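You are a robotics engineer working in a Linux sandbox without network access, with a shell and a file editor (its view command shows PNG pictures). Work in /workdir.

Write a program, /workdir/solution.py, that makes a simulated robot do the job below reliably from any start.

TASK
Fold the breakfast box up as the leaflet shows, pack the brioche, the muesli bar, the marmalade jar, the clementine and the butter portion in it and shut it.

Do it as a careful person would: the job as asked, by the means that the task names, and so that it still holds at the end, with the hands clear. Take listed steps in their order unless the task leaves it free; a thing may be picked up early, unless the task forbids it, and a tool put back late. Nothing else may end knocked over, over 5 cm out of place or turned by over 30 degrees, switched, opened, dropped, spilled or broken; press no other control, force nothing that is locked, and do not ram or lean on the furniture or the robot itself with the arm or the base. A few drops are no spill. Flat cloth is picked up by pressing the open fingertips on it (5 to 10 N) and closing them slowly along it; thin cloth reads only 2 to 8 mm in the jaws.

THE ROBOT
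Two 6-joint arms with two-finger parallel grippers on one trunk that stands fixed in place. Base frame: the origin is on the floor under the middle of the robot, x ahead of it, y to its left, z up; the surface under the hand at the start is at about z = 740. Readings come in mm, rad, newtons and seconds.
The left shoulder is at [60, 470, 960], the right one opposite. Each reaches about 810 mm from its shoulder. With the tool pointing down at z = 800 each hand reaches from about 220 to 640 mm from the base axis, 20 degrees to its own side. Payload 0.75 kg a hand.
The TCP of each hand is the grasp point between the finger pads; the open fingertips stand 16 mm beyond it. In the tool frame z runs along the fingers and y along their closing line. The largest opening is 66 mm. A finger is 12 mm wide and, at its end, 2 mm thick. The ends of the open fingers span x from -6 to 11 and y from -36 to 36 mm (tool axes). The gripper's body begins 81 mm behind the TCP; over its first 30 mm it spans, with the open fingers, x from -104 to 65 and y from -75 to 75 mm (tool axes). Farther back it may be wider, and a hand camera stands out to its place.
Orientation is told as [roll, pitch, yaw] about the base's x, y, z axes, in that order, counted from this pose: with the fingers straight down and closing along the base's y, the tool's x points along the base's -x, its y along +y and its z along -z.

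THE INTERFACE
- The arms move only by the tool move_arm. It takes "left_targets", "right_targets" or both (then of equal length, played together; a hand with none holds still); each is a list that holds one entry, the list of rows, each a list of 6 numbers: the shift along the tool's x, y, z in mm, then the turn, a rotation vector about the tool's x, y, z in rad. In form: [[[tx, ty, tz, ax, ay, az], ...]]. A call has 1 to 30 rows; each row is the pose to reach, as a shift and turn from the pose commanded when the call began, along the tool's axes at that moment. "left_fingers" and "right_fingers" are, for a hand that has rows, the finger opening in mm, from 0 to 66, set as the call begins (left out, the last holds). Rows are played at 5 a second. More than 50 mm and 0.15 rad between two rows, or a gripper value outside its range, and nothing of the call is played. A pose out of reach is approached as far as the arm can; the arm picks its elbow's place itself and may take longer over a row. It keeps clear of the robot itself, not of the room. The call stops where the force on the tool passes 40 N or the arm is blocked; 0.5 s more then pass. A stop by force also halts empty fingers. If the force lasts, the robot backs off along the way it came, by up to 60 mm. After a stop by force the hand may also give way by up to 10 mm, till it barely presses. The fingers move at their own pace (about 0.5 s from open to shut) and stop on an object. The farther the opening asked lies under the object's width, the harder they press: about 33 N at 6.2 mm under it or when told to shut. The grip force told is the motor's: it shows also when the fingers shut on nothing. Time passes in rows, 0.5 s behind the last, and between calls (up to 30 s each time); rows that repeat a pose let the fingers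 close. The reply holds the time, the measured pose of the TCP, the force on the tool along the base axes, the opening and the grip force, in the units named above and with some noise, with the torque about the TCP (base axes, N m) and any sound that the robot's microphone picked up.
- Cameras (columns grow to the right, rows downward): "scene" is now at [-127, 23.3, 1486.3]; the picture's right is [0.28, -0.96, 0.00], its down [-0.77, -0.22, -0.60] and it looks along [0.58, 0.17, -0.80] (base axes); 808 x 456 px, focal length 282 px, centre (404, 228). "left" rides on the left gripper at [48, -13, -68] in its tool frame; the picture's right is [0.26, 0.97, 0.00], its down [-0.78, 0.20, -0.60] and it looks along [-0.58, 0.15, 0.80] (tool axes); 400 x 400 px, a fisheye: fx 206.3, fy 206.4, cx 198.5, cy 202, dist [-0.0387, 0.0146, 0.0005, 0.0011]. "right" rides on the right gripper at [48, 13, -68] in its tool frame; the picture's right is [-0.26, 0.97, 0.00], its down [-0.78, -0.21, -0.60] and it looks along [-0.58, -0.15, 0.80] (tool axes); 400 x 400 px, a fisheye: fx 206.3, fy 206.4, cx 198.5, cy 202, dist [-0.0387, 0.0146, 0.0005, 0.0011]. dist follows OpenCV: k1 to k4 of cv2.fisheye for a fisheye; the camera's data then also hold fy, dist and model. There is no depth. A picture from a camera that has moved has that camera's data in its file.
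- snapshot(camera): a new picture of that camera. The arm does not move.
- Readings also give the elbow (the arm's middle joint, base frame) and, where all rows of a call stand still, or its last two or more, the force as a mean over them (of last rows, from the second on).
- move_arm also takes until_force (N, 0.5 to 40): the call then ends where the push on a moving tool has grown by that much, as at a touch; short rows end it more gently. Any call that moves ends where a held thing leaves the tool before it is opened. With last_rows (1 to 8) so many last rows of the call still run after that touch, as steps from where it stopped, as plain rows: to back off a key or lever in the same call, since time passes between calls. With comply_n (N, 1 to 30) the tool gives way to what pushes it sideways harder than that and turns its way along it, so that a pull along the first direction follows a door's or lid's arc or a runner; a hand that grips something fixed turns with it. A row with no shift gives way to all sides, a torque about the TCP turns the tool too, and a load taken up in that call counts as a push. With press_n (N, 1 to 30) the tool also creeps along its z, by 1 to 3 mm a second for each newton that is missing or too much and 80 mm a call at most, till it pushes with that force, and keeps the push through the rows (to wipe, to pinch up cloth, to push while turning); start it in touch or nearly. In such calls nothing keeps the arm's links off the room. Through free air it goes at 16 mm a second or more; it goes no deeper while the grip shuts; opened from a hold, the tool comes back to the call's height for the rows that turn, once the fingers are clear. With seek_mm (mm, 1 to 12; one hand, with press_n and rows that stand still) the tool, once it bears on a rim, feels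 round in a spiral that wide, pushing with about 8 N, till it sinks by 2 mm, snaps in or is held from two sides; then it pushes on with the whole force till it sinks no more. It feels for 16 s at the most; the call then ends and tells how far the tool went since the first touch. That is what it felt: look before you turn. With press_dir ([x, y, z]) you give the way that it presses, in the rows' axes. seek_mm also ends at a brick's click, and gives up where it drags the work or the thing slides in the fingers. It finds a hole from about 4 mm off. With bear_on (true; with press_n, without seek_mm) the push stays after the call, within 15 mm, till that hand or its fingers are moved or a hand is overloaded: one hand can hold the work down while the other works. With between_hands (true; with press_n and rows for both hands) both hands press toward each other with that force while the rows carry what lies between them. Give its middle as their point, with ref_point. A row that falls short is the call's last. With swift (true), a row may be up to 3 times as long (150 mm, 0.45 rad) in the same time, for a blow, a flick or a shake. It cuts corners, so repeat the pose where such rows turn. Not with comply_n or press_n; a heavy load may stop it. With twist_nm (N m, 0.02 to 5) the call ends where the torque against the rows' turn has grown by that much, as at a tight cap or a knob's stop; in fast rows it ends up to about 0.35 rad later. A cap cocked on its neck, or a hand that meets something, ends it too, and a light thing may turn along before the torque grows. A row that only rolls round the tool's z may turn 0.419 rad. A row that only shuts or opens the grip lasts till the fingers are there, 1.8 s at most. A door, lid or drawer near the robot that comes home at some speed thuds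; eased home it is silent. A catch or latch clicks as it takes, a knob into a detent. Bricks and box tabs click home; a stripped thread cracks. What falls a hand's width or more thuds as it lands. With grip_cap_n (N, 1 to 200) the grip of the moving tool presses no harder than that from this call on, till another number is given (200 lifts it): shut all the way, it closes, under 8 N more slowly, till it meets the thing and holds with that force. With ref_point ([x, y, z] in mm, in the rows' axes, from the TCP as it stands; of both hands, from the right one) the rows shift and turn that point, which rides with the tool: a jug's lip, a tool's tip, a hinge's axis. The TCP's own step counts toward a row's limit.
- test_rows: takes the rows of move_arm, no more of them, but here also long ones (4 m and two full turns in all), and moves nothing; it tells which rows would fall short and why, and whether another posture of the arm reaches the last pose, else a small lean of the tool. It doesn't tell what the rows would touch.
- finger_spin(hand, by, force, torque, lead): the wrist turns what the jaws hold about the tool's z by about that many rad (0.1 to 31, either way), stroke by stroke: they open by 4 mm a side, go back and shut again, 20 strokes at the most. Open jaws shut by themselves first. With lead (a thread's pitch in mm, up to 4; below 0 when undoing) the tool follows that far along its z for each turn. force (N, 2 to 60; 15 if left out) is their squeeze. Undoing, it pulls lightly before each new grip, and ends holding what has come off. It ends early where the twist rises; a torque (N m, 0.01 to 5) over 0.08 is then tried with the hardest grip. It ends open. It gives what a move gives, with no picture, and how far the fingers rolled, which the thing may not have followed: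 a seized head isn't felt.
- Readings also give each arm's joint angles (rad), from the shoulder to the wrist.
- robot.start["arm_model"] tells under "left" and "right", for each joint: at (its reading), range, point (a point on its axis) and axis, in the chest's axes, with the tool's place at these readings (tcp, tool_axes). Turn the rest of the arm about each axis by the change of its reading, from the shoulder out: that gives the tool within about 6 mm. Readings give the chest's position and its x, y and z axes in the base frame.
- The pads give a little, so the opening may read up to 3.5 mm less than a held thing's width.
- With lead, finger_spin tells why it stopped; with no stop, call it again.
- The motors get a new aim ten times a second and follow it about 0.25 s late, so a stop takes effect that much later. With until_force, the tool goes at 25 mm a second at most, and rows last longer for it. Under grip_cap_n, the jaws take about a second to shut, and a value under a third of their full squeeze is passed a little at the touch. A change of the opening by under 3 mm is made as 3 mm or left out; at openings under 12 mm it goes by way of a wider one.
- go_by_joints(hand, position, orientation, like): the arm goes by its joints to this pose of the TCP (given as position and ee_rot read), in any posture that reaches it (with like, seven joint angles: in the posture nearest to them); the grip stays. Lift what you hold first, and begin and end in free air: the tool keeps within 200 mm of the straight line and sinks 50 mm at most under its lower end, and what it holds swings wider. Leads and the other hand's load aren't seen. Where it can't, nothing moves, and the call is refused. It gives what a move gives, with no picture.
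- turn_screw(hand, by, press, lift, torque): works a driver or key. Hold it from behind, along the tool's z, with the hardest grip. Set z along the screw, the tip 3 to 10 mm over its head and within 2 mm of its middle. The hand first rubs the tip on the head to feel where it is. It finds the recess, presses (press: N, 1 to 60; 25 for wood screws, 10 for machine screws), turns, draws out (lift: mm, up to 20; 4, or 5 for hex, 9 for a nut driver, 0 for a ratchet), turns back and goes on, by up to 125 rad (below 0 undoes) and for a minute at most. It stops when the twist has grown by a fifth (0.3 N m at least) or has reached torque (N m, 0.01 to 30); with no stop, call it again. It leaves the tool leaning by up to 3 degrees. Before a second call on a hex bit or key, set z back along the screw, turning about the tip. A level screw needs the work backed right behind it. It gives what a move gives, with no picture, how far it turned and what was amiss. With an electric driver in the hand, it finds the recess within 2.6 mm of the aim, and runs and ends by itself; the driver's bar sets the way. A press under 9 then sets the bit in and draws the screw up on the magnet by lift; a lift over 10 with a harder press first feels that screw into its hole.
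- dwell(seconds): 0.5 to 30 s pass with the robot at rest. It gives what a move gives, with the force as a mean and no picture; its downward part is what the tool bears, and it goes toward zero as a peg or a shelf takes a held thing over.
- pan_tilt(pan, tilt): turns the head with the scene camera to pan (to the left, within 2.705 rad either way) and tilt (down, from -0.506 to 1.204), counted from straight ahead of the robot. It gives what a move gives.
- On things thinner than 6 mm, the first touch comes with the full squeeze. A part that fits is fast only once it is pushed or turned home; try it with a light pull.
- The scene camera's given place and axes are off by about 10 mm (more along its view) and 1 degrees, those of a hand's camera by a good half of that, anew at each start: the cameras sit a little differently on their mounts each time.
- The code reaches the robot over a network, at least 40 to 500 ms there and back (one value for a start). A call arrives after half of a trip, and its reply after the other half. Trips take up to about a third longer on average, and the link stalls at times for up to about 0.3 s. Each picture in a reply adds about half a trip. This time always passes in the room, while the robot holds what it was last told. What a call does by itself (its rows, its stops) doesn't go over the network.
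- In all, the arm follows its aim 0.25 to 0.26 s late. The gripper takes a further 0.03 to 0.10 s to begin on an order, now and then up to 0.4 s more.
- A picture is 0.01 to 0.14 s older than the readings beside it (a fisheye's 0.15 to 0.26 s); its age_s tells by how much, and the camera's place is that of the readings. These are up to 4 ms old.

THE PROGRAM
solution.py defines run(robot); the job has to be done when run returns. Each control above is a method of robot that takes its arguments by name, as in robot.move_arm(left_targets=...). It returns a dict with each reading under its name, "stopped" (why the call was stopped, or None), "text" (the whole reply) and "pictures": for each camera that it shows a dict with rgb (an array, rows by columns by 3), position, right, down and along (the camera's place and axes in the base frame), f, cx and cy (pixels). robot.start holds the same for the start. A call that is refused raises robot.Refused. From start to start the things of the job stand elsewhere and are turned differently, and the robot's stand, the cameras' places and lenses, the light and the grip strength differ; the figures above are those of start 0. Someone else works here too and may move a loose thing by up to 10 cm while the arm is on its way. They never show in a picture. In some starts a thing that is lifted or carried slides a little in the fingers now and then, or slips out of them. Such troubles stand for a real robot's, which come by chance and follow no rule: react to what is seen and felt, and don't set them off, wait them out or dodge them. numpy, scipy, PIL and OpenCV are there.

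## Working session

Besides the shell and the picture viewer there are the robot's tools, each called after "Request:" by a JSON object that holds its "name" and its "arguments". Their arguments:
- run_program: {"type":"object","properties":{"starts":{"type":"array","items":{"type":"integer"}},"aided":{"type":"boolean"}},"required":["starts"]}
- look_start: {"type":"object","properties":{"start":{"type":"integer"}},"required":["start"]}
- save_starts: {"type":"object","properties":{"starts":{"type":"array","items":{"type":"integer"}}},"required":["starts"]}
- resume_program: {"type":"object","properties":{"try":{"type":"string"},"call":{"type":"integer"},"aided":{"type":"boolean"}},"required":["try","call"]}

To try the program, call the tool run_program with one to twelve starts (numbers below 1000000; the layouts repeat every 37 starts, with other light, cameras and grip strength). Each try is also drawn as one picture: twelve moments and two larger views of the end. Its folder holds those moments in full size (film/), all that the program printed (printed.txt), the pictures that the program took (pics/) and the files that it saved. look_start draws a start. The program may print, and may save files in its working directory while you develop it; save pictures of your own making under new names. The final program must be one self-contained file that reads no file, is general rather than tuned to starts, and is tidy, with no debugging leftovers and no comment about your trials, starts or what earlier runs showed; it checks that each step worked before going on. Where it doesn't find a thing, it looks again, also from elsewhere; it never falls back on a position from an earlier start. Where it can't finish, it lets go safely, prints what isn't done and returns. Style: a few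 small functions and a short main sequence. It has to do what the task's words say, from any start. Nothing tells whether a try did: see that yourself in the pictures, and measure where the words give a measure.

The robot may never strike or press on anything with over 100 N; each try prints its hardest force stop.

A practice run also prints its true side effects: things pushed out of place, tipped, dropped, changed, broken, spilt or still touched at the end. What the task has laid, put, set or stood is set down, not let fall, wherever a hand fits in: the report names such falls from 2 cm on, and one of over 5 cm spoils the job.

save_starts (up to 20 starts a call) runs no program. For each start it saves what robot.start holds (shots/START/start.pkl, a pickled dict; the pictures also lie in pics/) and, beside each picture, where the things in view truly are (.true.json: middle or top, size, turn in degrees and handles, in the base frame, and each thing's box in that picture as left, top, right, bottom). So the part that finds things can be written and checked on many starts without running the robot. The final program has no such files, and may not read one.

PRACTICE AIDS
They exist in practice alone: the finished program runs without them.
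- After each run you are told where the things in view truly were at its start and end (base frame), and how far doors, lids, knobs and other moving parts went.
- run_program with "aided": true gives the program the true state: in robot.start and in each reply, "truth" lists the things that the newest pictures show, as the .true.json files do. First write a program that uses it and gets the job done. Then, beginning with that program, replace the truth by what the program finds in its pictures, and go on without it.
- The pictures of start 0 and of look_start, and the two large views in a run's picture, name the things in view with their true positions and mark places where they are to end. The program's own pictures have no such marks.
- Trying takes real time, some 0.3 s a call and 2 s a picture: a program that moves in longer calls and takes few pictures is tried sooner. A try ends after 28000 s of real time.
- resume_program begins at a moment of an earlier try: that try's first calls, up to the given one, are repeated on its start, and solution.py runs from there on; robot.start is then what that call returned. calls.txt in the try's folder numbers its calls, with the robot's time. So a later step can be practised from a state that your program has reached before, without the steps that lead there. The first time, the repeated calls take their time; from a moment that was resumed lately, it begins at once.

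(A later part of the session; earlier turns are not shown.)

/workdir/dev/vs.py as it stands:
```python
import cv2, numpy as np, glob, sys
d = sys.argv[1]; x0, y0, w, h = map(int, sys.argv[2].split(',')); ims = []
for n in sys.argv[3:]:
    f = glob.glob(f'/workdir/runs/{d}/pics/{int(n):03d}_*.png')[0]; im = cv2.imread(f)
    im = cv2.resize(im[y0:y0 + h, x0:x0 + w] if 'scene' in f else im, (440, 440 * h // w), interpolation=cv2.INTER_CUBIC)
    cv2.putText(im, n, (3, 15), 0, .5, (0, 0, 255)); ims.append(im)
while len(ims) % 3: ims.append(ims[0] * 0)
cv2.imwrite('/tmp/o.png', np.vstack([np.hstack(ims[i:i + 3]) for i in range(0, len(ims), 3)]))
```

View /tmp/o.png

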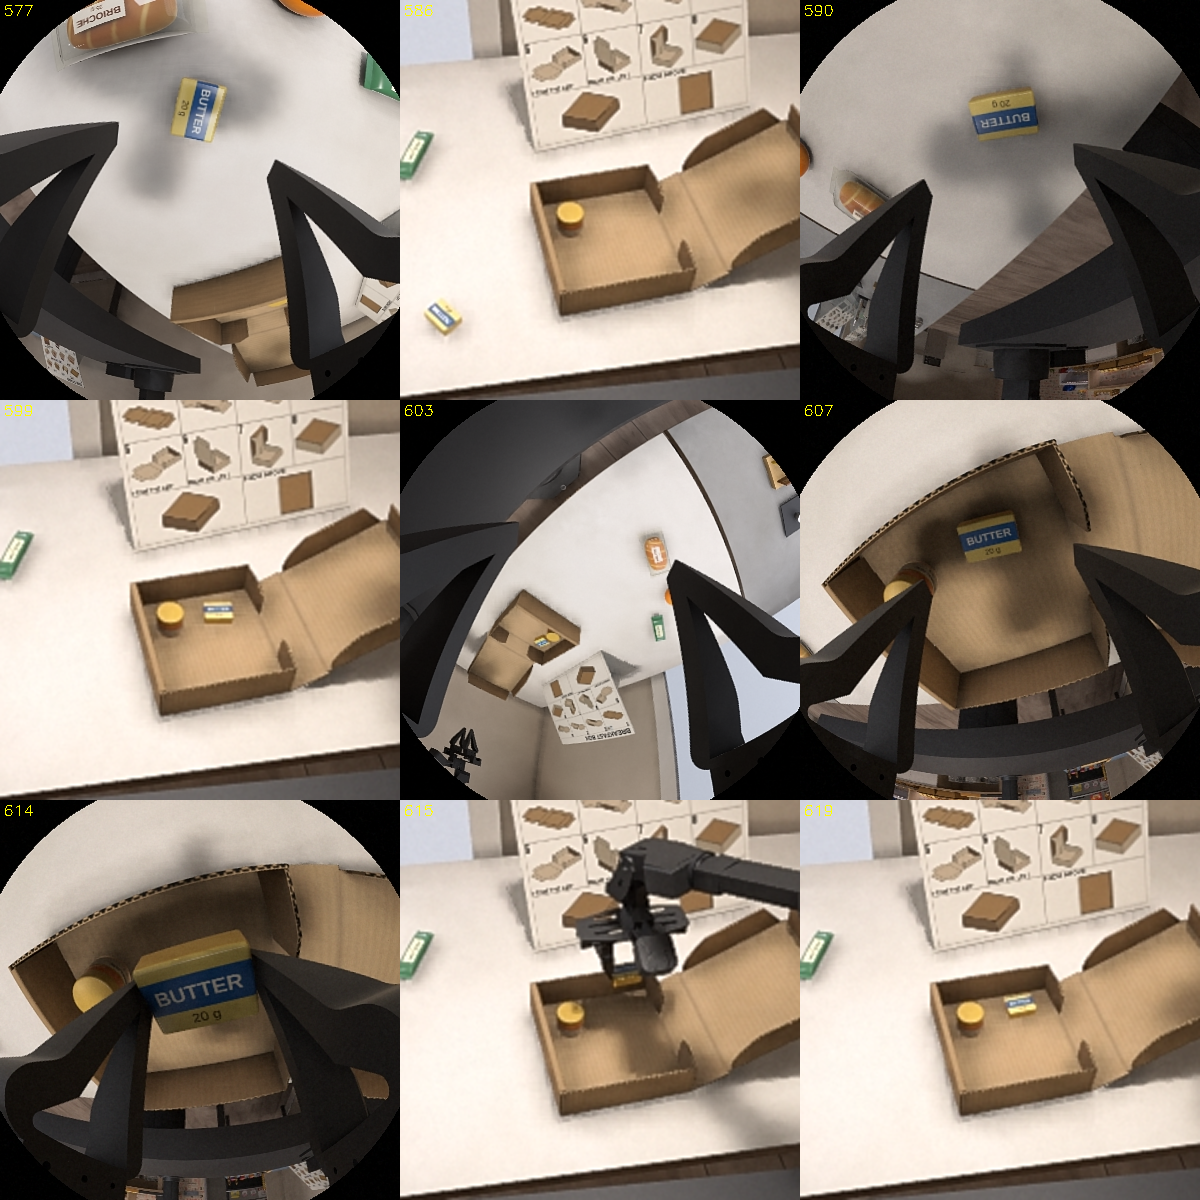

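View /workdir/runs/143_start258/film.png

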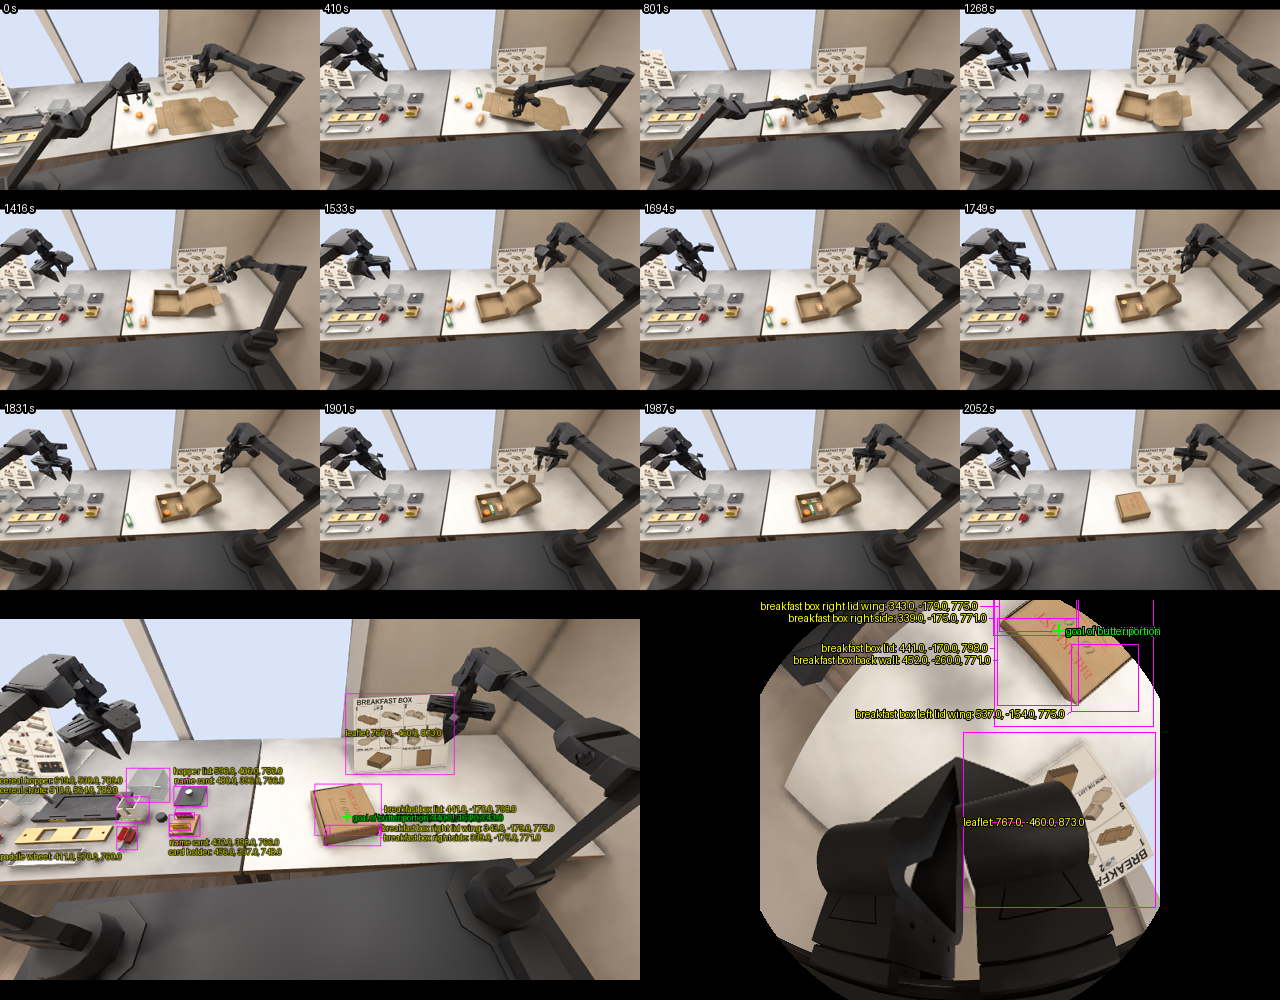

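```bash
cd /workdir; sed -n '/^def bear_down/,/^def plan_hold_front/p' solution.py; for d in runs/143_start* runs/142_*; do echo -n "$(basename $d): "; ls $d/pics | grep png | sed 's/_.*//' | sort -n | awk '{if($1-p>13) printf "%d-%d(%d) ", p,$1,$1-p; p=$1}'; echo; done
```

```text
def bear_down(body, arm, T, reading):
    """Presses down at a pose ever harder, till the force reads this much. Tells whether the hand stayed on."""
    force = 8
    for rows in (2, 2, 2, 2, 4, 12):
        stopped = not body.move(arm, [(T, -force * UP)] * rows, 4)
        if arm.tip[2, 3] < T[2, 3] - 15:
            return False
        if stopped:
            break
        force += np.clip(0.6 * (reading - np.linalg.norm(arm.force)), 0, 12)
    return True


def reach_ridge(job, y):
    above, ridge = arrive(job, job.body.right, plan_press(y), 30, 25)
    job.body.move(job.body.right, [above], 5, free=True)
    return ridge


def seat_front(job, y):
    """Presses the latched wall home and keeps it there a while, so that it stays."""
    for _ in range(3):
        ridge = reach_ridge(job, y)
        pressed = bear_down(job.body, job.body.right, ridge, 30)
        job.body.withdraw(job.body.right, [ridge, backed(ridge, 60)])
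        if pressed:
            return


def latch_front(job, hold):
    """Presses the ridge down while the left fingers keep the walls together. Tells whether the tabs clicked."""
    body, left, right = job.body, job.body.left, job.body.right
    job.box, body.clicked = job.box.folded(LATCHED), False
    ridge = reach_ridge(job, -75)
    for _ in range(4):
        body.move(left, [hold] * 6, 5, 0, grip_cap_n=6)
        if not bear_down(body, right, ridge, 34):
            body.withdraw(right, [ridge, backed(ridge, 40)])
            ridge = reach_ridge(job, -75)
            continue
        body.grip(left, 13, rows=15)
        if body.clicked:
            break
    body.withdraw(left, [hold] * 3 + [raised(backed(hold, 60), 25)], 10, 24)
    body.retire(left)
    body.withdraw(right, [ridge, backed(ridge, 60)])
    return body.clicked


def front_holds(job, pinched):
    """Looks whether the front wall is latched, which it can only be after a pinch, or how far it has sprung open."""
    views = [job.view(job.body.right), job.view()]
    latched = track(job.box.folded(LATCHED), views, {})
    job.box = likeliest([latched] * pinched + [latched.folded(angles) for angles in SPRUNG], views)
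    return job.box.angles["front"] > 80


def fold_front(job):
    left, right = job.body.left, job.body.right
    for _ in range(3):
        place_box(job, [(left, plan_plough), (right, plan_steady), (right, plan_press(-75)), (right, plan_press(40))],
                  side_handles("far", "near"))
        hold = roll_front(job)
        pinched = 6 < left.opening < 14
        let_go(job, right)
        if pinched and latch_front(job, hold):
            seat_front(job, 40)
            seat_front(job, -40)
        else:
            let_go(job, left, 66, 80)
            job.body.retire(left)
        if front_holds(job, pinched):
            return
        job.look(right, {"near": (50, 95), "inner": (-40, 100), "front": (0, 90)})
    raise Trouble("the front wall doesn't latch")


# ---------------------------------------------------------------- the back wall and the lid

def plan_hold_front(y, heading):
143_start143: 353-375(22) 376-391(15) 
143_start222: 375-397(22) 398-413(15) 
143_start223: 337-360(23) 361-376(15) 
143_start224: 362-383(21) 384-399(15) 
143_start229: 336-358(22) 
143_start242: 353-375(22) 376-391(15) 
143_start246: 52-67(15) 361-383(22) 384-399(15) 747-761(14) 
143_start248: 336-358(22) 359-374(15) 
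143_start249: 374-395(21) 396-411(15) 
143_start253: 358-379(21) 380-395(15) 
143_start257: 373-395(22) 396-411(15) 
143_start258: 472-495(23) 496-512(16) 
142_start180: 341-364(23) 365-380(15) 
```

```bash
cd /workdir; awk '$1>=440 && $1<=510 {printf "%s %.1f %s; ", $1, $2-p, substr($4,1,2)} {p=$2}' runs/143_start258/calls.txt; cat > solution.py <<'E'
def run(robot):
    print("\n".join(l[:200] for l in robot.start["text"].split("\n") if not l.startswith(("chest", "head")) and "joint" not in l and "elbow" not in l and "torque:" not in l))
E
```

```text
440 2.0 mo; 441 1.0 mo; 442 1.5 mo; 443 6.6 mo; 444 2.2 mo; 445 1.5 mo; 446 2.0 mo; 447 6.6 mo; 448 5.6 mo; 449 2.5 mo; 450 2.0 mo; 451 1.9 mo; 452 1.3 mo; 453 2.4 mo; 454 2.4 mo; 455 2.1 mo; 456 2.2 mo; 457 2.0 mo; 458 6.5 mo; 459 3.6 mo; 460 1.0 dw; 461 0.1 sn; 462 0.1 sn; 463 1.9 mo; 464 1.8 mo; 465 1.8 mo; 466 0.9 mo; 467 1.0 mo; 468 1.0 mo; 469 1.4 mo; 470 2.9 mo; 471 3.8 mo; 472 3.4 mo; 473 5.1 mo; 474 1.8 mo; 475 6.6 mo; 476 3.9 mo; 477 1.1 dw; 478 0.1 sn; 479 0.0 sn; 480 1.8 mo; 481 1.7 mo; 482 1.0 mo; 483 1.0 mo; 484 0.9 mo; 485 1.4 mo; 486 3.0 mo; 487 1.7 mo; 488 6.6 mo; 489 4.0 mo; 490 1.1 dw; 491 0.0 sn; 492 0.1 sn; 493 2.0 mo; 494 1.7 mo; 495 1.0 mo; 496 1.0 mo; 497 0.9 mo; 498 1.4 mo; 499 2.9 mo; 500 1.8 mo; 501 1.0 dw; 502 0.1 sn; 503 0.1 sn; 504 1.3 sn; 505 9.6 mo; 506 6.4 mo; 507 1.0 dw; 508 0.1 sn; 509 0.1 sn; 510 1.9 mo; 
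```

```bash
cd /workdir; for r in 242 223 229; do awk '{d=$2-p; p=$2; if($4=="move_arm"){n++; s=s sprintf("%.1f ",d)} else {if(n>17) print $1-n, s; n=0; s=""}}' runs/143_start$r/calls.txt; done; awk '{d=$2-p; p=$2; if($4=="move_arm"){n++; s=s sprintf("%.1f ",d)} else {if(n>17) print $1-n, s; n=0; s=""}}' runs/143_start258/calls.txt; sed -n '/^def rocked/,/^def bear_down/p;/^def let_go/,/^def look_back/p' /tmp/sol_141.py
```

```text
323 2.2 1.0 1.7 5.1 1.7 2.1 6.7 5.5 2.8 2.1 2.3 1.3 2.5 2.7 2.3 2.3 2.1 6.7 3.7 
306 2.1 1.1 1.6 5.6 1.9 2.0 6.7 5.5 2.6 2.3 1.3 2.0 1.2 2.5 2.4 2.3 2.2 2.1 6.6 3.7 
307 1.9 1.0 1.7 5.3 1.6 2.0 6.6 5.4 2.6 1.9 1.7 1.5 2.4 2.6 2.1 2.2 2.0 6.6 3.5 
440 2.0 1.0 1.5 6.6 2.2 1.5 2.0 6.6 5.6 2.5 2.0 1.9 1.3 2.4 2.4 2.1 2.2 2.0 6.5 3.6 
def let_go(job, arm, opening=26, back=60):
    job.body.withdraw(arm, [arm.aim, arm.aim, backed(arm.aim, back)], 15, opening)


def look_back(job, arm, ranges={}):
def rocked(box, angle):
    """The box with its front lifted, while the end of its lid stays on the table."""
    return Box(box.frame @ turn(np.array([0, -388, 0]), (1, 0, 0), angle * DEG), box.angles)


def ploughing(box, front, over, opening):
    """The left hand and its force where one fingertip has raised the front wall and bent the inner wall over."""
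    tip = (-2, 0, 58) + apply(bent(90 + over / 2), (6.9, 0, 0)) + apply(bent(90 + over), (35, 0, -1.5))
    force = -np.interp(over, (0, 18, 45, 70, 126), (1.5, 3, 2, 0.5, 0)), 0, -np.interp(over, (0, 60, 126), (0, 4, 7))
    lean, crease = np.interp(front + over, (24, 90, 180, 216, 250), (46, 42, 18, 4, -6)), box.crease("front")
    hand = across(apply(bent(front - 90), tip + (0, 50, 0)), lean, -np.interp(lean, (0, 15, 30, 45), (38, 33, 22, 5)))
    return crease @ hand @ pose((0, opening / 2, 0)), (crease @ bent(front - 90))[:3, :3] @ force


def plan_plough(box):
    return np.array([ploughing(box, min(a, 90), max(0, a - 90), 50 * (a > 80))[0] for a in range(24, 241, 12)])


def plan_steady(box):
    """The right hand rocks the box by its near side, sets it down and holds that side all but upright."""
    return np.array([rocked(box, rock).crease("near") @ bent(lean) @ gripping(38, 65, 195)
                     for rock, lean in ((0, box.angles["near"]), (8, 72), (1, 76), (0, 86))])


def plan_press(y):
    """The right fingertips come down on the ridge of the doubled wall, the lower one near its inner edge."""
    R = ry(-3 * DEG) @ rz(13 * DEG) @ rx(-3 * DEG) @ DOWN
    return lambda box: np.array([box.crease("front") @ pose((-2, y, z), R) for z in (80, 63)])


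def roll_front(job):
    """Raises the front wall, rolls the inner wall over the ears and pinches both. Gives the left hand's pose."""
    body, left, right = job.body, job.body.left, job.body.right
    steady = take_panel(job, right, plan_steady)
    box, flip = job.box, FLIPS[np.argmax(job.room.eases(left, plan_plough(job.box)))]
    front, over = max(24, box.angles["front"] - 12), max(0, box.angles["top"] + box.angles["inner"] - 25)
    body.move(right, [steady[1 if front < 30 else 3]], 10)
    start = ploughing(box, front, over, 62 * (over > 0))[0] @ flip
    body.travel(left, backed(start, 50), 62 * (over > 0))
    body.move(left, [start], 10)
    body.move(right, [steady[2 if front < 30 else 3]], 6)
    stages = [([(a, over) for a in np.linspace(front, 82, 10)], 62 * (over > 0))]
    for low, high, opening in ((0, 80, 62), (80, 115, 50), (115, 140, 40), (140, 160, 28)):
        stages.append(([(90, max(a, over)) for a in range(low, high, 4)], opening))
    for angles, opening in stages:
        pushes = [(T @ flip, force) for T, force in (ploughing(box, *a, opening) for a in angles)]
        holds = [(steady[3], -7 * UP - force * (1, 1, 0)) for _, force in pushes]
        body.together({left: pushes, right: holds}, 5, {left: opening})
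    for _ in range(4):
        hold = box.crease("front") @ across((1 - left.opening / 2, 50, 24), 0, -38) @ flip
        body.move(left, [(hold, -5 * UP)] * 8, 5, 0)
    return hold


def bear_down(body, arm, T, reading):
```

Request:
{"name": "resume_program", "arguments": {"try": "143_start258", "call": 456}}

```text
start 258: the program ran to its end; ended at 1063 s after 0 calls; force stops 3, the hardest at 60 N; side effects: bb box front is still touched; bb box inner is still touched; bb box right side is still touched; picture: runs/144_start258/film.png
truly, at the start (base frame, mm): breakfast box middle [425.0, -339.0, 741.0], turned 177.0 degrees; brioche middle [343.0, -73.0, 757.0], turned 143.0 degrees; breakfast box inside top [425.0, -340.0, 743.0], turned 177.0 degrees; muesli bar middle [612.0, -90.0, 749.0], turned -174.0 degrees; marmalade jar middle [545.0, 87.0, 760.0], turned 75.0 degrees; clementine middle [475.0, -1.0, 759.0], turned -134.0 degrees; butter portion middle [685.0, -175.0, 748.0], turned 64.0 degrees; breakfast box back wall middle [419.0, -464.0, 741.0], turned to -0.0 degrees (shut 90.0, open 0.0); breakfast box left side middle [556.0, -346.0, 741.0], turned to 0.0 degrees (shut 90.0, open 0.0); breakfast box left back ear middle [549.0, -468.0, 741.0], turned to 0.0 degrees (shut 90.0, open 0.0); breakfast box inner wall middle [435.0, -149.0, 741.0], turned to -0.0 degrees (shut 90.0, open 0.0); breakfast box right side middle [295.0, -332.0, 741.0], turned to 0.0 degrees (shut 90.0, open 0.0); breakfast box right back ear middle [289.0, -454.0, 741.0], turned to 0.0 degrees (shut 90.0, open 0.0); breakfast box front wall middle [432.0, -213.0, 741.0], turned to -0.0 degrees (shut 90.0, open 0.0); breakfast box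 wall top middle [433.0, -181.0, 741.0], turned to -0.0 degrees (shut 90.0, open 0.0); breakfast box lid middle [413.0, -585.0, 741.0], turned to 0.0 degrees (shut 90.0, open 0.0)
truly, at the end (base frame, mm): breakfast box middle [441.0, -190.0, 743.0], turned 150.0 degrees; brioche middle [342.0, 44.0, 757.0], turned 2.0 degrees; breakfast box inside top [440.0, -192.0, 744.0], turned 150.0 degrees; muesli bar middle [367.0, 143.0, 749.0], turned -160.0 degrees; marmalade jar middle [298.0, -20.0, 760.0], turned 135.0 degrees; clementine middle [456.0, 140.0, 759.0], turned 108.0 degrees; butter portion middle [685.0, -175.0, 748.0], turned 64.0 degrees; breakfast box right front ear middle [423.0, -73.0, 772.0], turned to 89.6 degrees (shut 90.0, open 0.0); breakfast box right back ear middle [330.0, -237.0, 772.0], turned to 85.6 degrees (shut 90.0, open 0.0); breakfast box inner wall middle [485.0, -112.0, 774.0], turned to 111.5 degrees (shut 90.0, open 0.0); breakfast box front wall middle [488.0, -106.0, 772.0], turned to 90.0 degrees (shut 90.0, open 0.0); breakfast box wall top middle [486.0, -109.0, 802.0], turned to 68.5 degrees (shut 90.0, open 0.0); breakfast box right side middle [351.0, -140.0, 771.0], turned to 88.2 degrees (shut 90.0, open 0.0); breakfast box back wall middle [378.0, -300.0, 743.0], turned to 0.1 degrees (shut 90.0, open 0.0); breakfast box left back ear middle [457.0, -309.0, 773.0], turned to 85.4 degrees (shut 90.0, open 0.0); breakfast box right lid wing middle [213.0, -348.0, 742.0], turned to 0.2 degrees (shut 90.0, open 0.0)
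truly, parts that move: breakfast box back wall turns from 90 (shut) to 0 (open) degrees: -0 at the start, -0.7 to 1.6 on the way, 0.1 at the end; breakfast box left side turns from 90 (shut) to 0 (open) degrees: 0 at the start, -0.4 to 146.3 on the way, 84.2 at the end; breakfast box left back ear turns from 90 (shut) to 0 (open) degrees: 0 at the start, -24.9 to 150 on the way, 85.4 at the end; breakfast box inner wall turns from 90 (shut) to 0 (open) degrees: -0 at the start, -2.3 to 111.5 on the way, 111.5 at the end; breakfast box right side turns from 90 (shut) to 0 (open) degrees: 0 at the start, -0.1 to 146 on the way, 88.2 at the end; breakfast box right back ear turns from 90 (shut) to 0 (open) degrees: 0 at the start, -24.2 to 149.6 on the way, 85.6 at the end; breakfast box front wall turns from 90 (shut) to 0 (open) degrees: -0 at the start, -4.8 to 90.7 on the way, 90 at the end; breakfast box wall top turns from 90 (shut) to 0 (open) degrees: -0 at the start, -2.7 to 69.3 on the way, 68.5 at the end
time_s: 1062.7
left_position: [434.5, -63.8, 781.2]
left_ee_rot: [-0.009, -0.621, -0.443]
left_contact_force: [4.2, -8.7, 0.2]
left_mean force: [4.18, -9.35, 0.27]
left_opening: 8.3
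left_finger_force: 30.6
right_position: [317.8, -197.0, 793.7]
right_ee_rot: [-0.047, -0.267, 1.01]
right_contact_force: [3.9, 0.7, 8.8]
right_mean force: [3.97, 1.44, 8.08]
right_opening: 1.9
right_finger_force: 32.8
stops so far: 3, the hardest at 60 N
```

Request:
{"name": "resume_program", "arguments": {"try": "143_start258", "call": 340}}

```text
start 258: the program ran to its end; ended at 744 s after 0 calls; force stops 3, the hardest at 60 N; side effects: none; picture: runs/145_start258/film.png
truly, at the start (base frame, mm): breakfast box middle [425.0, -339.0, 741.0], turned 177.0 degrees; brioche middle [343.0, -73.0, 757.0], turned 143.0 degrees; breakfast box inside top [425.0, -340.0, 743.0], turned 177.0 degrees; muesli bar middle [612.0, -90.0, 749.0], turned -174.0 degrees; marmalade jar middle [545.0, 87.0, 760.0], turned 75.0 degrees; clementine middle [475.0, -1.0, 759.0], turned -134.0 degrees; butter portion middle [685.0, -175.0, 748.0], turned 64.0 degrees; breakfast box back wall middle [419.0, -464.0, 741.0], turned to -0.0 degrees (shut 90.0, open 0.0); breakfast box left side middle [556.0, -346.0, 741.0], turned to 0.0 degrees (shut 90.0, open 0.0); breakfast box left back ear middle [549.0, -468.0, 741.0], turned to 0.0 degrees (shut 90.0, open 0.0); breakfast box inner wall middle [435.0, -149.0, 741.0], turned to -0.0 degrees (shut 90.0, open 0.0); breakfast box right side middle [295.0, -332.0, 741.0], turned to 0.0 degrees (shut 90.0, open 0.0); breakfast box right back ear middle [289.0, -454.0, 741.0], turned to 0.0 degrees (shut 90.0, open 0.0); breakfast box front wall middle [432.0, -213.0, 741.0], turned to -0.0 degrees (shut 90.0, open 0.0); breakfast box wall top middle [433.0, -181.0, 741.0], turned to -0.0 degrees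 (shut 90.0, open 0.0); breakfast box lid middle [413.0, -585.0, 741.0], turned to 0.0 degrees (shut 90.0, open 0.0)
truly, at the end (base frame, mm): breakfast box middle [425.0, -322.0, 742.0], turned -173.0 degrees; brioche middle [342.0, 44.0, 757.0], turned 2.0 degrees; breakfast box inside top [426.0, -324.0, 743.0], turned -173.0 degrees; muesli bar middle [367.0, 143.0, 749.0], turned -160.0 degrees; marmalade jar middle [545.0, 87.0, 760.0], turned 75.0 degrees; clementine middle [475.0, -2.0, 759.0], turned -131.0 degrees; butter portion middle [685.0, -175.0, 748.0], turned 64.0 degrees; breakfast box right side middle [321.0, -335.0, 770.0], turned to 82.3 degrees (shut 90.0, open 0.0); breakfast box right front ear middle [301.0, -214.0, 770.0], turned to -8.4 degrees (shut 90.0, open 0.0); breakfast box right back ear middle [335.0, -457.0, 770.0], turned to -3.0 degrees (shut 90.0, open 0.0); breakfast box front wall middle [409.0, -197.0, 742.0], turned to 0.3 degrees (shut 90.0, open 0.0); breakfast box back wall middle [441.0, -447.0, 742.0], turned to -0.0 degrees (shut 90.0, open 0.0); breakfast box wall top middle [405.0, -165.0, 742.0], turned to 0.1 degrees (shut 90.0, open 0.0); breakfast box left side middle [529.0, -309.0, 771.0], turned to 83.6 degrees (shut 90.0, open 0.0); breakfast box inner wall middle [401.0, -133.0, 742.0], turned to 0.2 degrees (shut 90.0, open 0.0); breakfast box left front ear middle [518.0, -187.0, 770.0], turned to -8.8 degrees (shut 90.0, open 0.0)
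truly, parts that move: breakfast box back wall turns from 90 (shut) to 0 (open) degrees: -0 at the start, -0.7 to 0.1 on the way, -0 at the end; breakfast box left side turns from 90 (shut) to 0 (open) degrees: 0 at the start, -0.4 to 146.3 on the way, 83.6 at the end; breakfast box left back ear turns from 90 (shut) to 0 (open) degrees: 0 at the start, -24.9 to 51.3 on the way, -2.8 at the end; breakfast box inner wall turns from 90 (shut) to 0 (open) degrees: -0 at the start, -0 to 0.2 on the way, 0.2 at the end; breakfast box right side turns from 90 (shut) to 0 (open) degrees: 0 at the start, -0.1 to 146 on the way, 82.3 at the end; breakfast box right back ear turns from 90 (shut) to 0 (open) degrees: 0 at the start, -24.2 to 53.4 on the way, -3 at the end; breakfast box front wall turns from 90 (shut) to 0 (open) degrees: -0 at the start, -0.1 to 0.9 on the way, 0.3 at the end; breakfast box wall top turns from 90 (shut) to 0 (open) degrees: -0 at the start, -0 to 0.1 on the way, 0.1 at the end
taken
```

```bash
cd /workdir; awk '$1>=1 && $1<=440 {if($4=="snapshot") printf "[%s] ", $1; else if($4!="dwell") printf "%.1f ", $2-p} {p=$2}' runs/143_start258/calls.txt
```

```text
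4.3 1.1 [4] 2.9 [7] 3.0 [10] 2.4 [13] 2.8 [16] 3.8 [19] 4.8 1.6 [23] 3.0 [26] 2.4 [29] 2.8 [32] 4.0 [35] 2.8 [37] [38] 9.5 1.5 [42] [43] 1.1 1.4 1.0 7.1 6.1 1.7 [52] [53] [54] 10.1 0.8 [58] [59] 2.3 2.2 3.7 1.8 [65] [66] 8.0 3.9 [70] [71] 2.3 2.2 3.6 3.6 [78] [79] 5.5 2.9 1.4 4.7 [86] [87] 3.1 3.1 5.3 1.5 2.1 2.4 [96] [97] 5.0 [100] [101] 2.8 3.0 4.9 2.3 2.4 [109] [110] 4.8 [113] [114] 2.2 4.6 0.9 5.6 3.5 2.0 [123] [124] [125] 10.4 3.4 [129] [130] 1.9 1.0 2.8 2.0 [136] [137] 7.9 1.2 [141] [142] 1.2 1.4 1.1 1.9 2.9 2.0 [151] [152] 6.0 [155] [156] 1.1 1.4 1.0 7.1 5.6 1.8 [165] [166] [167] 10.2 1.8 [171] [172] 2.4 2.2 3.6 3.6 [179] [180] 5.3 3.0 1.4 6.6 4.0 [188] [189] 2.8 6.0 4.7 1.5 2.2 2.4 [198] [199] 4.8 [202] [203] 2.8 2.5 4.9 2.1 2.6 [211] [212] 4.9 [215] [216] 2.7 2.2 4.8 2.4 2.4 [224] [225] 4.7 [228] [229] 2.1 4.5 0.8 5.6 3.4 2.0 [238] [239] [240] 5.3 6.8 1.2 [245] 5.7 3.0 1.0 3.5 6.6 1.3 1.6 3.3 4.8 [255] 4.2 6.4 [259] 1.8 3.0 0.8 3.5 2.4 3.2 3.9 [267] 4.2 4.7 [271] 6.7 3.0 1.2 3.5 2.5 3.2 3.9 [279] 4.4 6.9 4.0 [284] 1.8 3.0 1.0 3.7 2.5 3.3 4.0 [292] 4.5 4.7 [296] 1.8 3.0 1.0 3.7 2.0 3.2 4.0 [304] 4.5 4.8 [308] 6.7 3.1 1.0 4.0 6.6 6.6 1.6 2.6 3.3 5.4 [319] 7.6 [322] [323] 1.9 1.0 2.4 1.9 [329] [330] 5.3 [333] [334] 1.9 1.0 1.8 1.9 [340] [341] 4.6 6.6 6.1 2.0 3.4 [348] [349] 2.0 0.9 6.6 4.4 4.8 2.0 6.6 [359] [360] 2.0 1.0 6.6 4.4 4.8 2.0 6.6 0.7 [371] [372] 2.0 1.3 6.6 4.4 4.8 1.9 6.6 1.0 [383] [384] 2.0 1.0 6.5 4.4 4.8 1.9 2.2 5.4 [394] 8.1 7.1 3.5 [399] 1.1 3.0 0.7 3.8 6.6 1.7 3.3 3.2 3.8 [409] 4.5 4.5 [413] 1.1 3.0 0.7 3.8 6.6 1.8 3.1 3.4 4.8 [423] 7.4 [426] [427] 2.0 0.9 2.8 2.0 [433] [434] 7.6 3.8 [438] [439] 2.0 
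```

```bash
cd /workdir; cp solution.py /tmp/peek.py; ./final; cmp solution.py /tmp/sol_141.py && echo restored; python dev/vs.py 143_start258 330,130,220,220 268 273 284 288 297 301 310 315 324 328 336 340 352
```

```text
restored
```

View /tmp/o.png

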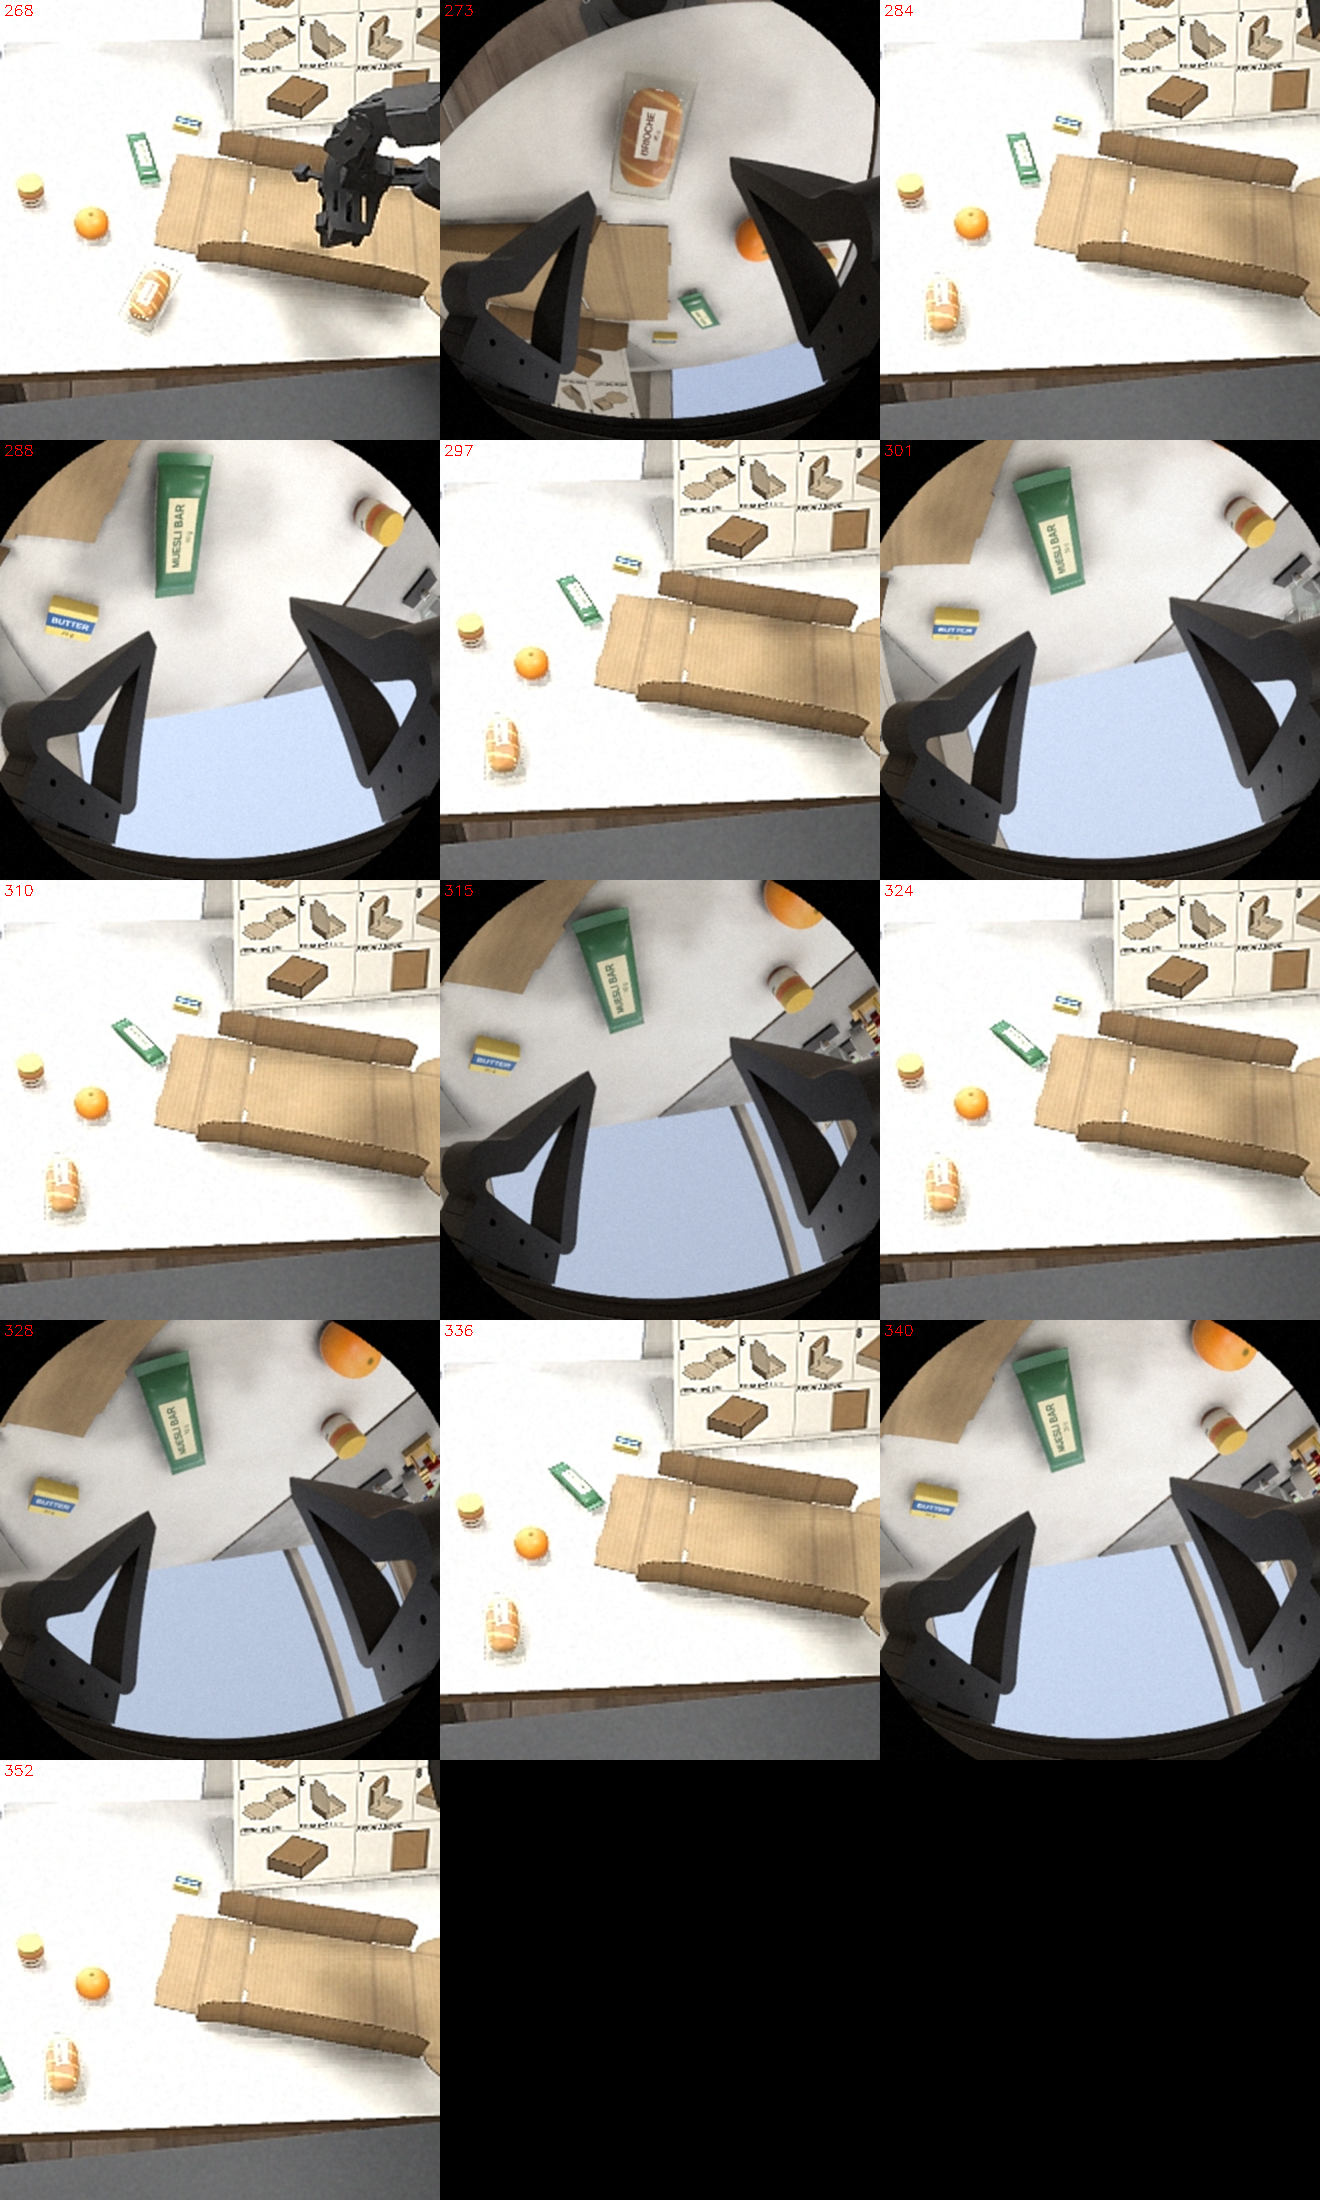

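```bash
cd /workdir; cp /tmp/peek.py solution.py; sed -n '259,266p' runs/143_start258/calls.txt; sed -n '/^DOWN\|^Q_LOW/,/^class Body/p' /tmp/sol_141.py
```

```text
259 543.3 s snapshot
260 545.1 s move_arm
261 548.1 s move_arm
262 548.9 s move_arm
263 552.4 s move_arm
264 554.8 s move_arm
265 558.0 s move_arm
266 561.9 s move_arm
DOWN = np.diag([-1.0, 1.0, -1.0])
TIP = pose((4, 0, 16))                  # all hand poses are of the point between the fingertips
FLIPS = np.eye(4), np.diag([-1.0, -1.0, 1.0, 1.0])      # a hand works the same either way round
UPPER_ARM, FOREARM, WRIST, CRANK = 305.9, 300.0, 199.8, 0.196
Q_LOW = np.array([-3.05, -1.81, 0.30, -3.05, 0.12, -3.05])
Q_HIGH = np.array([3.05, 1.2217, 3.10, 3.05, 2.199, 3.05])
STIFFNESS = np.array([64.0, 265.0, 227.0, 70.0, 30.0, 10.0])     # of the joints, N m/rad


def drawn_up(q):
    """The posture near these joint angles with the hand high over the table and clear of the wall."""
    return np.array([max(q[0], -0.3), 0.04, 1.44, 0.0, 1.66, q[5]])


def backed(T, distance):
    return T @ pose((0, 0, -distance))


class Arm:
    """One arm: its kinematics, its calibration and what it was last told."""

    def __init__(self, name, start):
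        self.name, self.side = name, 1 if name == "right" else -1
        self.shoulder = np.array([60.0, -470.0 * self.side, 960.0])
        self.offsets, self.mount = np.zeros(6), MOUNTS[name]
        self.read(start)
        self.resync()

    def read(self, reply):
        R = Rotation.from_euler("xyz", reply[self.name + "_ee_rot"]).as_matrix() @ DOWN
        self.reading = pose(reply[self.name + "_position"], R)
        self.q = self.joints(self.reading)
        self.opening = reply[self.name + "_opening"]
        self.force = np.array(reply[self.name + "_contact_force"])

    def resync(self):
        """Takes the measured pose as the commanded one, as the robot does after a stop."""
        self.told, self.goal, self.checks = self.reading, self.q, 0
        self.heading, self.strain = np.zeros(6), np.zeros(6)

    def observe(self):
        """Corrects the record of the commanded pose by where the arm came to rest in free air."""
        likely = self.forward(self.q + self.lead(self.goal))
        self.checks = 1 + self.checks * (separation(self.told, likely)[0] < 12)
        self.told = blend(self.told, likely, max(0.15, 1 / (self.checks + 0.1)))

    def elbow(self, q):
        return self.shoulder + (rz(self.side * q[0]) @ ry(q[1] + CRANK))[:, 2] * UPPER_ARM

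    def forward(self, q):
        fore = rz(self.side * q[0]) @ ry(q[1] + q[2])
        R = fore @ rz(self.side * q[3]) @ ry(q[4]) @ rz(self.side * q[5])
        return pose(self.elbow(q) + fore[:, 2] * FOREARM + R[:, 2] * WRIST, R)

    def reachable(self, q):
        """The pose at these joint angles, leant about the fingertips where the shoulder's range ends."""
        T, elbow = self.forward(q), self.elbow(np.minimum(q, Q_HIGH - 0.005))
        for _ in range(4):
            forearm = apply(T, (0, 0, -WRIST)) - elbow
            T = turn((T @ TIP)[:3, 3], np.cross(T[:3, 2], forearm), (np.linalg.norm(forearm) - FOREARM) / WRIST) @ T
        return T

    def joints(self, T):
        """The joint angles for a pose of the TCP, or for a stack of poses."""
        w = T[..., :3, 3] - T[..., :3, 2] * WRIST - self.shoulder
        waist = np.arctan2(w[..., 1], w[..., 0])
        bend = np.arccos(np.clip(((w * w).sum(-1) - UPPER_ARM ** 2 - FOREARM ** 2) / (2 * UPPER_ARM * FOREARM), -1, 1))
        lift = np.arctan2(np.hypot(w[..., 0], w[..., 1]), w[..., 2])
        lift -= np.arctan2(FOREARM * np.sin(bend), UPPER_ARM + FOREARM * np.cos(bend))
        level = (T[..., 0, :3] + 1j * T[..., 1, :3]) * np.exp(-1j * waist)[..., None]
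        steep = (T[..., 2, :3] + 1j * level.real) * np.exp(-1j * (lift + bend))[..., None]
        return np.stack([self.side * waist, lift - CRANK, bend + CRANK,
                         self.side * np.arctan2(level.imag[..., 2], steep.imag[..., 2]),
                         np.arccos(np.clip(steep.real[..., 2], -1, 1)),
                         self.side * np.arctan2(steep.real[..., 1], -steep.real[..., 0])], -1)

    def tip_at(self, q):
        return self.forward(q + self.offsets) @ TIP

    def joints_for(self, tip):
        return self.joints(tip @ inv(TIP)) - self.offsets

    @property
    def tip(self):
        return self.tip_at(self.q)

    @property
    def aim(self):
        return self.tip_at(self.goal)

    def lead(self, q):
        """How far the joints trail their aim through friction and weight, on their present heading."""
        elbow = UPPER_ARM * np.sin(q[1] + CRANK)
        hand = np.linalg.norm((apply(self.forward(q), (0, 0, -WRIST / 2)) - self.shoulder)[:2])
        load = (elbow + hand) / 1000 - 0.7
        friction = np.array([1.8, 14 + 14.4 * load, 6.6, 3.4, 3.2, 3.0])
        sag = np.array([0, -7.2 - 21.8 * load, 9.5 - 0.047 * (hand - elbow), 0, 0, 0])
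        return (friction * self.heading + sag) / 1000

    def strain_for(self, q, force):
        """How far the soft joints must be aimed beyond q for the fingertips to exert this force."""
        here = self.tip_at(q)[:3, 3]
        return np.array([(self.tip_at(q + d)[:3, 3] - here) @ force for d in np.eye(6) / 1000]) / STIFFNESS

    def legs(self, path, step):
        """For each leg of a path of poses or (pose, force) pairs: the rows that it needs, its poses, its strains."""
        last, strain = self.aim, self.strain
        for point in path:
            T, force = point if isinstance(point, tuple) else (point, np.zeros(3))
            more = self.strain_for(self.joints_for(T), force) - strain
            span = max(*separation(last, T) / (step, min(0.1, step / 80)), np.abs(more).max() / 0.04)
            yield max(1, int(np.ceil(span))), last, T, strain, more
            last, strain = T, strain + more

    def leg_steps(self, n, start, end, strain, more):
        return [(self.joints_for(blend(start, end, t)), strain + more * t) for t in np.arange(1, n + 1) / n]

    def steps(self, path, step):
        return [s for leg in self.legs(path, step) for s in self.leg_steps(*leg)]

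    def swing(self, postures):
        """Steps that turn all joints evenly from the present aim through these joint angles."""
        out = []
        for start, end in zip([self.goal, *postures], postures):
            poses = [self.forward(q) for q in np.linspace(start, end, 21)]
            pace = np.max([separation(A, B) / (34, 0.115) for A, B in zip(poses, poses[1:])])
            out += [(q, np.zeros(6)) for q in np.linspace(start, end, 2 + int(20 * pace))[1:]]
        return out

    def rejoining(self, steps):
        """These steps, after a stop has put the arm off them."""
        return [tuple(s) for s in np.linspace((self.goal, self.strain), steps[0], 4)[1:-1]] + steps

    def rows(self, steps):
        """Rows of move_arm for these steps, each leading by the joints' friction."""
        base, rows = inv(self.told), []
        for q, strain in steps:
            self.heading = np.clip(self.heading + 500 * (q + strain - self.goal - self.strain), -1, 1)
            self.goal, self.strain, wanted = q, strain, self.reachable(q + strain + self.lead(q))
            self.told = blend(self.told, wanted, 1 / max(1, *separation(self.told, wanted) / (48, 0.144)))
            D = base @ self.told
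            rows.append([float(x) for x in (*D[:3, 3], *rotvec(D[:3, :3]))])
        return rows


class Body:
```

Request:
{"name": "resume_program", "arguments": {"try": "143_start258", "call": 264}}

```text
start 258: the program ran to its end; ended at 555 s after 0 calls; force stops 3, the hardest at 60 N; side effects: none; picture: runs/146_start258/film.png
truly, at the start (base frame, mm): breakfast box middle [425.0, -339.0, 741.0], turned 177.0 degrees; brioche middle [343.0, -73.0, 757.0], turned 143.0 degrees; breakfast box inside top [425.0, -340.0, 743.0], turned 177.0 degrees; muesli bar middle [612.0, -90.0, 749.0], turned -174.0 degrees; marmalade jar middle [545.0, 87.0, 760.0], turned 75.0 degrees; clementine middle [475.0, -1.0, 759.0], turned -134.0 degrees; butter portion middle [685.0, -175.0, 748.0], turned 64.0 degrees; breakfast box back wall middle [419.0, -464.0, 741.0], turned to -0.0 degrees (shut 90.0, open 0.0); breakfast box left side middle [556.0, -346.0, 741.0], turned to 0.0 degrees (shut 90.0, open 0.0); breakfast box left back ear middle [549.0, -468.0, 741.0], turned to 0.0 degrees (shut 90.0, open 0.0); breakfast box inner wall middle [435.0, -149.0, 741.0], turned to -0.0 degrees (shut 90.0, open 0.0); breakfast box right side middle [295.0, -332.0, 741.0], turned to 0.0 degrees (shut 90.0, open 0.0); breakfast box right back ear middle [289.0, -454.0, 741.0], turned to 0.0 degrees (shut 90.0, open 0.0); breakfast box front wall middle [432.0, -213.0, 741.0], turned to -0.0 degrees (shut 90.0, open 0.0); breakfast box wall top middle [433.0, -181.0, 741.0], turned to -0.0 degrees (shut 90.0, open 0.0); breakfast box lid middle [413.0, -585.0, 741.0], turned to 0.0 degrees (shut 90.0, open 0.0)
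truly, at the end (base frame, mm): breakfast box middle [460.0, -324.0, 742.0], turned 162.0 degrees; brioche middle [342.0, 44.0, 757.0], turned 2.0 degrees; breakfast box inside top [460.0, -325.0, 743.0], turned 162.0 degrees; muesli bar middle [608.0, -83.0, 749.0], turned -161.0 degrees; marmalade jar middle [545.0, 87.0, 760.0], turned 75.0 degrees; clementine middle [475.0, -1.0, 759.0], turned -134.0 degrees; butter portion middle [685.0, -175.0, 748.0], turned 64.0 degrees; breakfast box inner wall middle [521.0, -143.0, 743.0], turned to 0.2 degrees (shut 90.0, open 0.0); breakfast box wall top middle [511.0, -174.0, 742.0], turned to 0.1 degrees (shut 90.0, open 0.0); breakfast box left front ear middle [603.0, -242.0, 770.0], turned to -8.8 degrees (shut 90.0, open 0.0); breakfast box front wall middle [500.0, -204.0, 742.0], turned to 0.8 degrees (shut 90.0, open 0.0); breakfast box right front ear middle [396.0, -173.0, 770.0], turned to -8.4 degrees (shut 90.0, open 0.0); breakfast box left side middle [560.0, -357.0, 770.0], turned to 83.6 degrees (shut 90.0, open 0.0); name card middle [432.0, 398.0, 766.0], turned -93.0 degrees; breakfast box right side middle [362.0, -290.0, 771.0], turned to 84.6 degrees (shut 90.0, open 0.0); name card middle [480.0, 396.0, 766.0], turned -93.0 degrees
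truly, parts that move: breakfast box back wall turns from 90 (shut) to 0 (open) degrees: -0 at the start, -0.7 to -0 on the way, 0 at the end; breakfast box left side turns from 90 (shut) to 0 (open) degrees: 0 at the start, -0.4 to 146.3 on the way, 83.6 at the end; breakfast box left back ear turns from 90 (shut) to 0 (open) degrees: 0 at the start, -24.9 to 51.3 on the way, -2.8 at the end; breakfast box inner wall turns from 90 (shut) to 0 (open) degrees: -0 at the start, -0 to 0.2 on the way, 0.2 at the end; breakfast box right side turns from 90 (shut) to 0 (open) degrees: 0 at the start, -0.1 to 146 on the way, 84.6 at the end; breakfast box right back ear turns from 90 (shut) to 0 (open) degrees: 0 at the start, -24.2 to 53.4 on the way, -3 at the end; breakfast box front wall turns from 90 (shut) to 0 (open) degrees: -0 at the start, -0.1 to 0.9 on the way, 0.8 at the end; breakfast box wall top turns from 90 (shut) to 0 (open) degrees: -0 at the start, -0 to 0.1 on the way, 0.1 at the end
time_s: 554.8
left_position: [427.8, 416.1, 1087.6]
left_ee_rot: [0.0, 0.009, 2.377]
left_contact_force: [0.4, 0.5, 0.1]
left_opening: 65.9
left_finger_force: 0.0
right_position: [611.3, -89.7, 803.4]
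right_ee_rot: [0.279, -0.412, 0.345]
right_contact_force: [2.1, 1.6, -0.7]
right_opening: 6.1
right_finger_force: 0.0
stops so far: 3, the hardest at 60 N
stopped in row 4 (right hand): the held thing left the tool; the commanded pose is now the measured one
```

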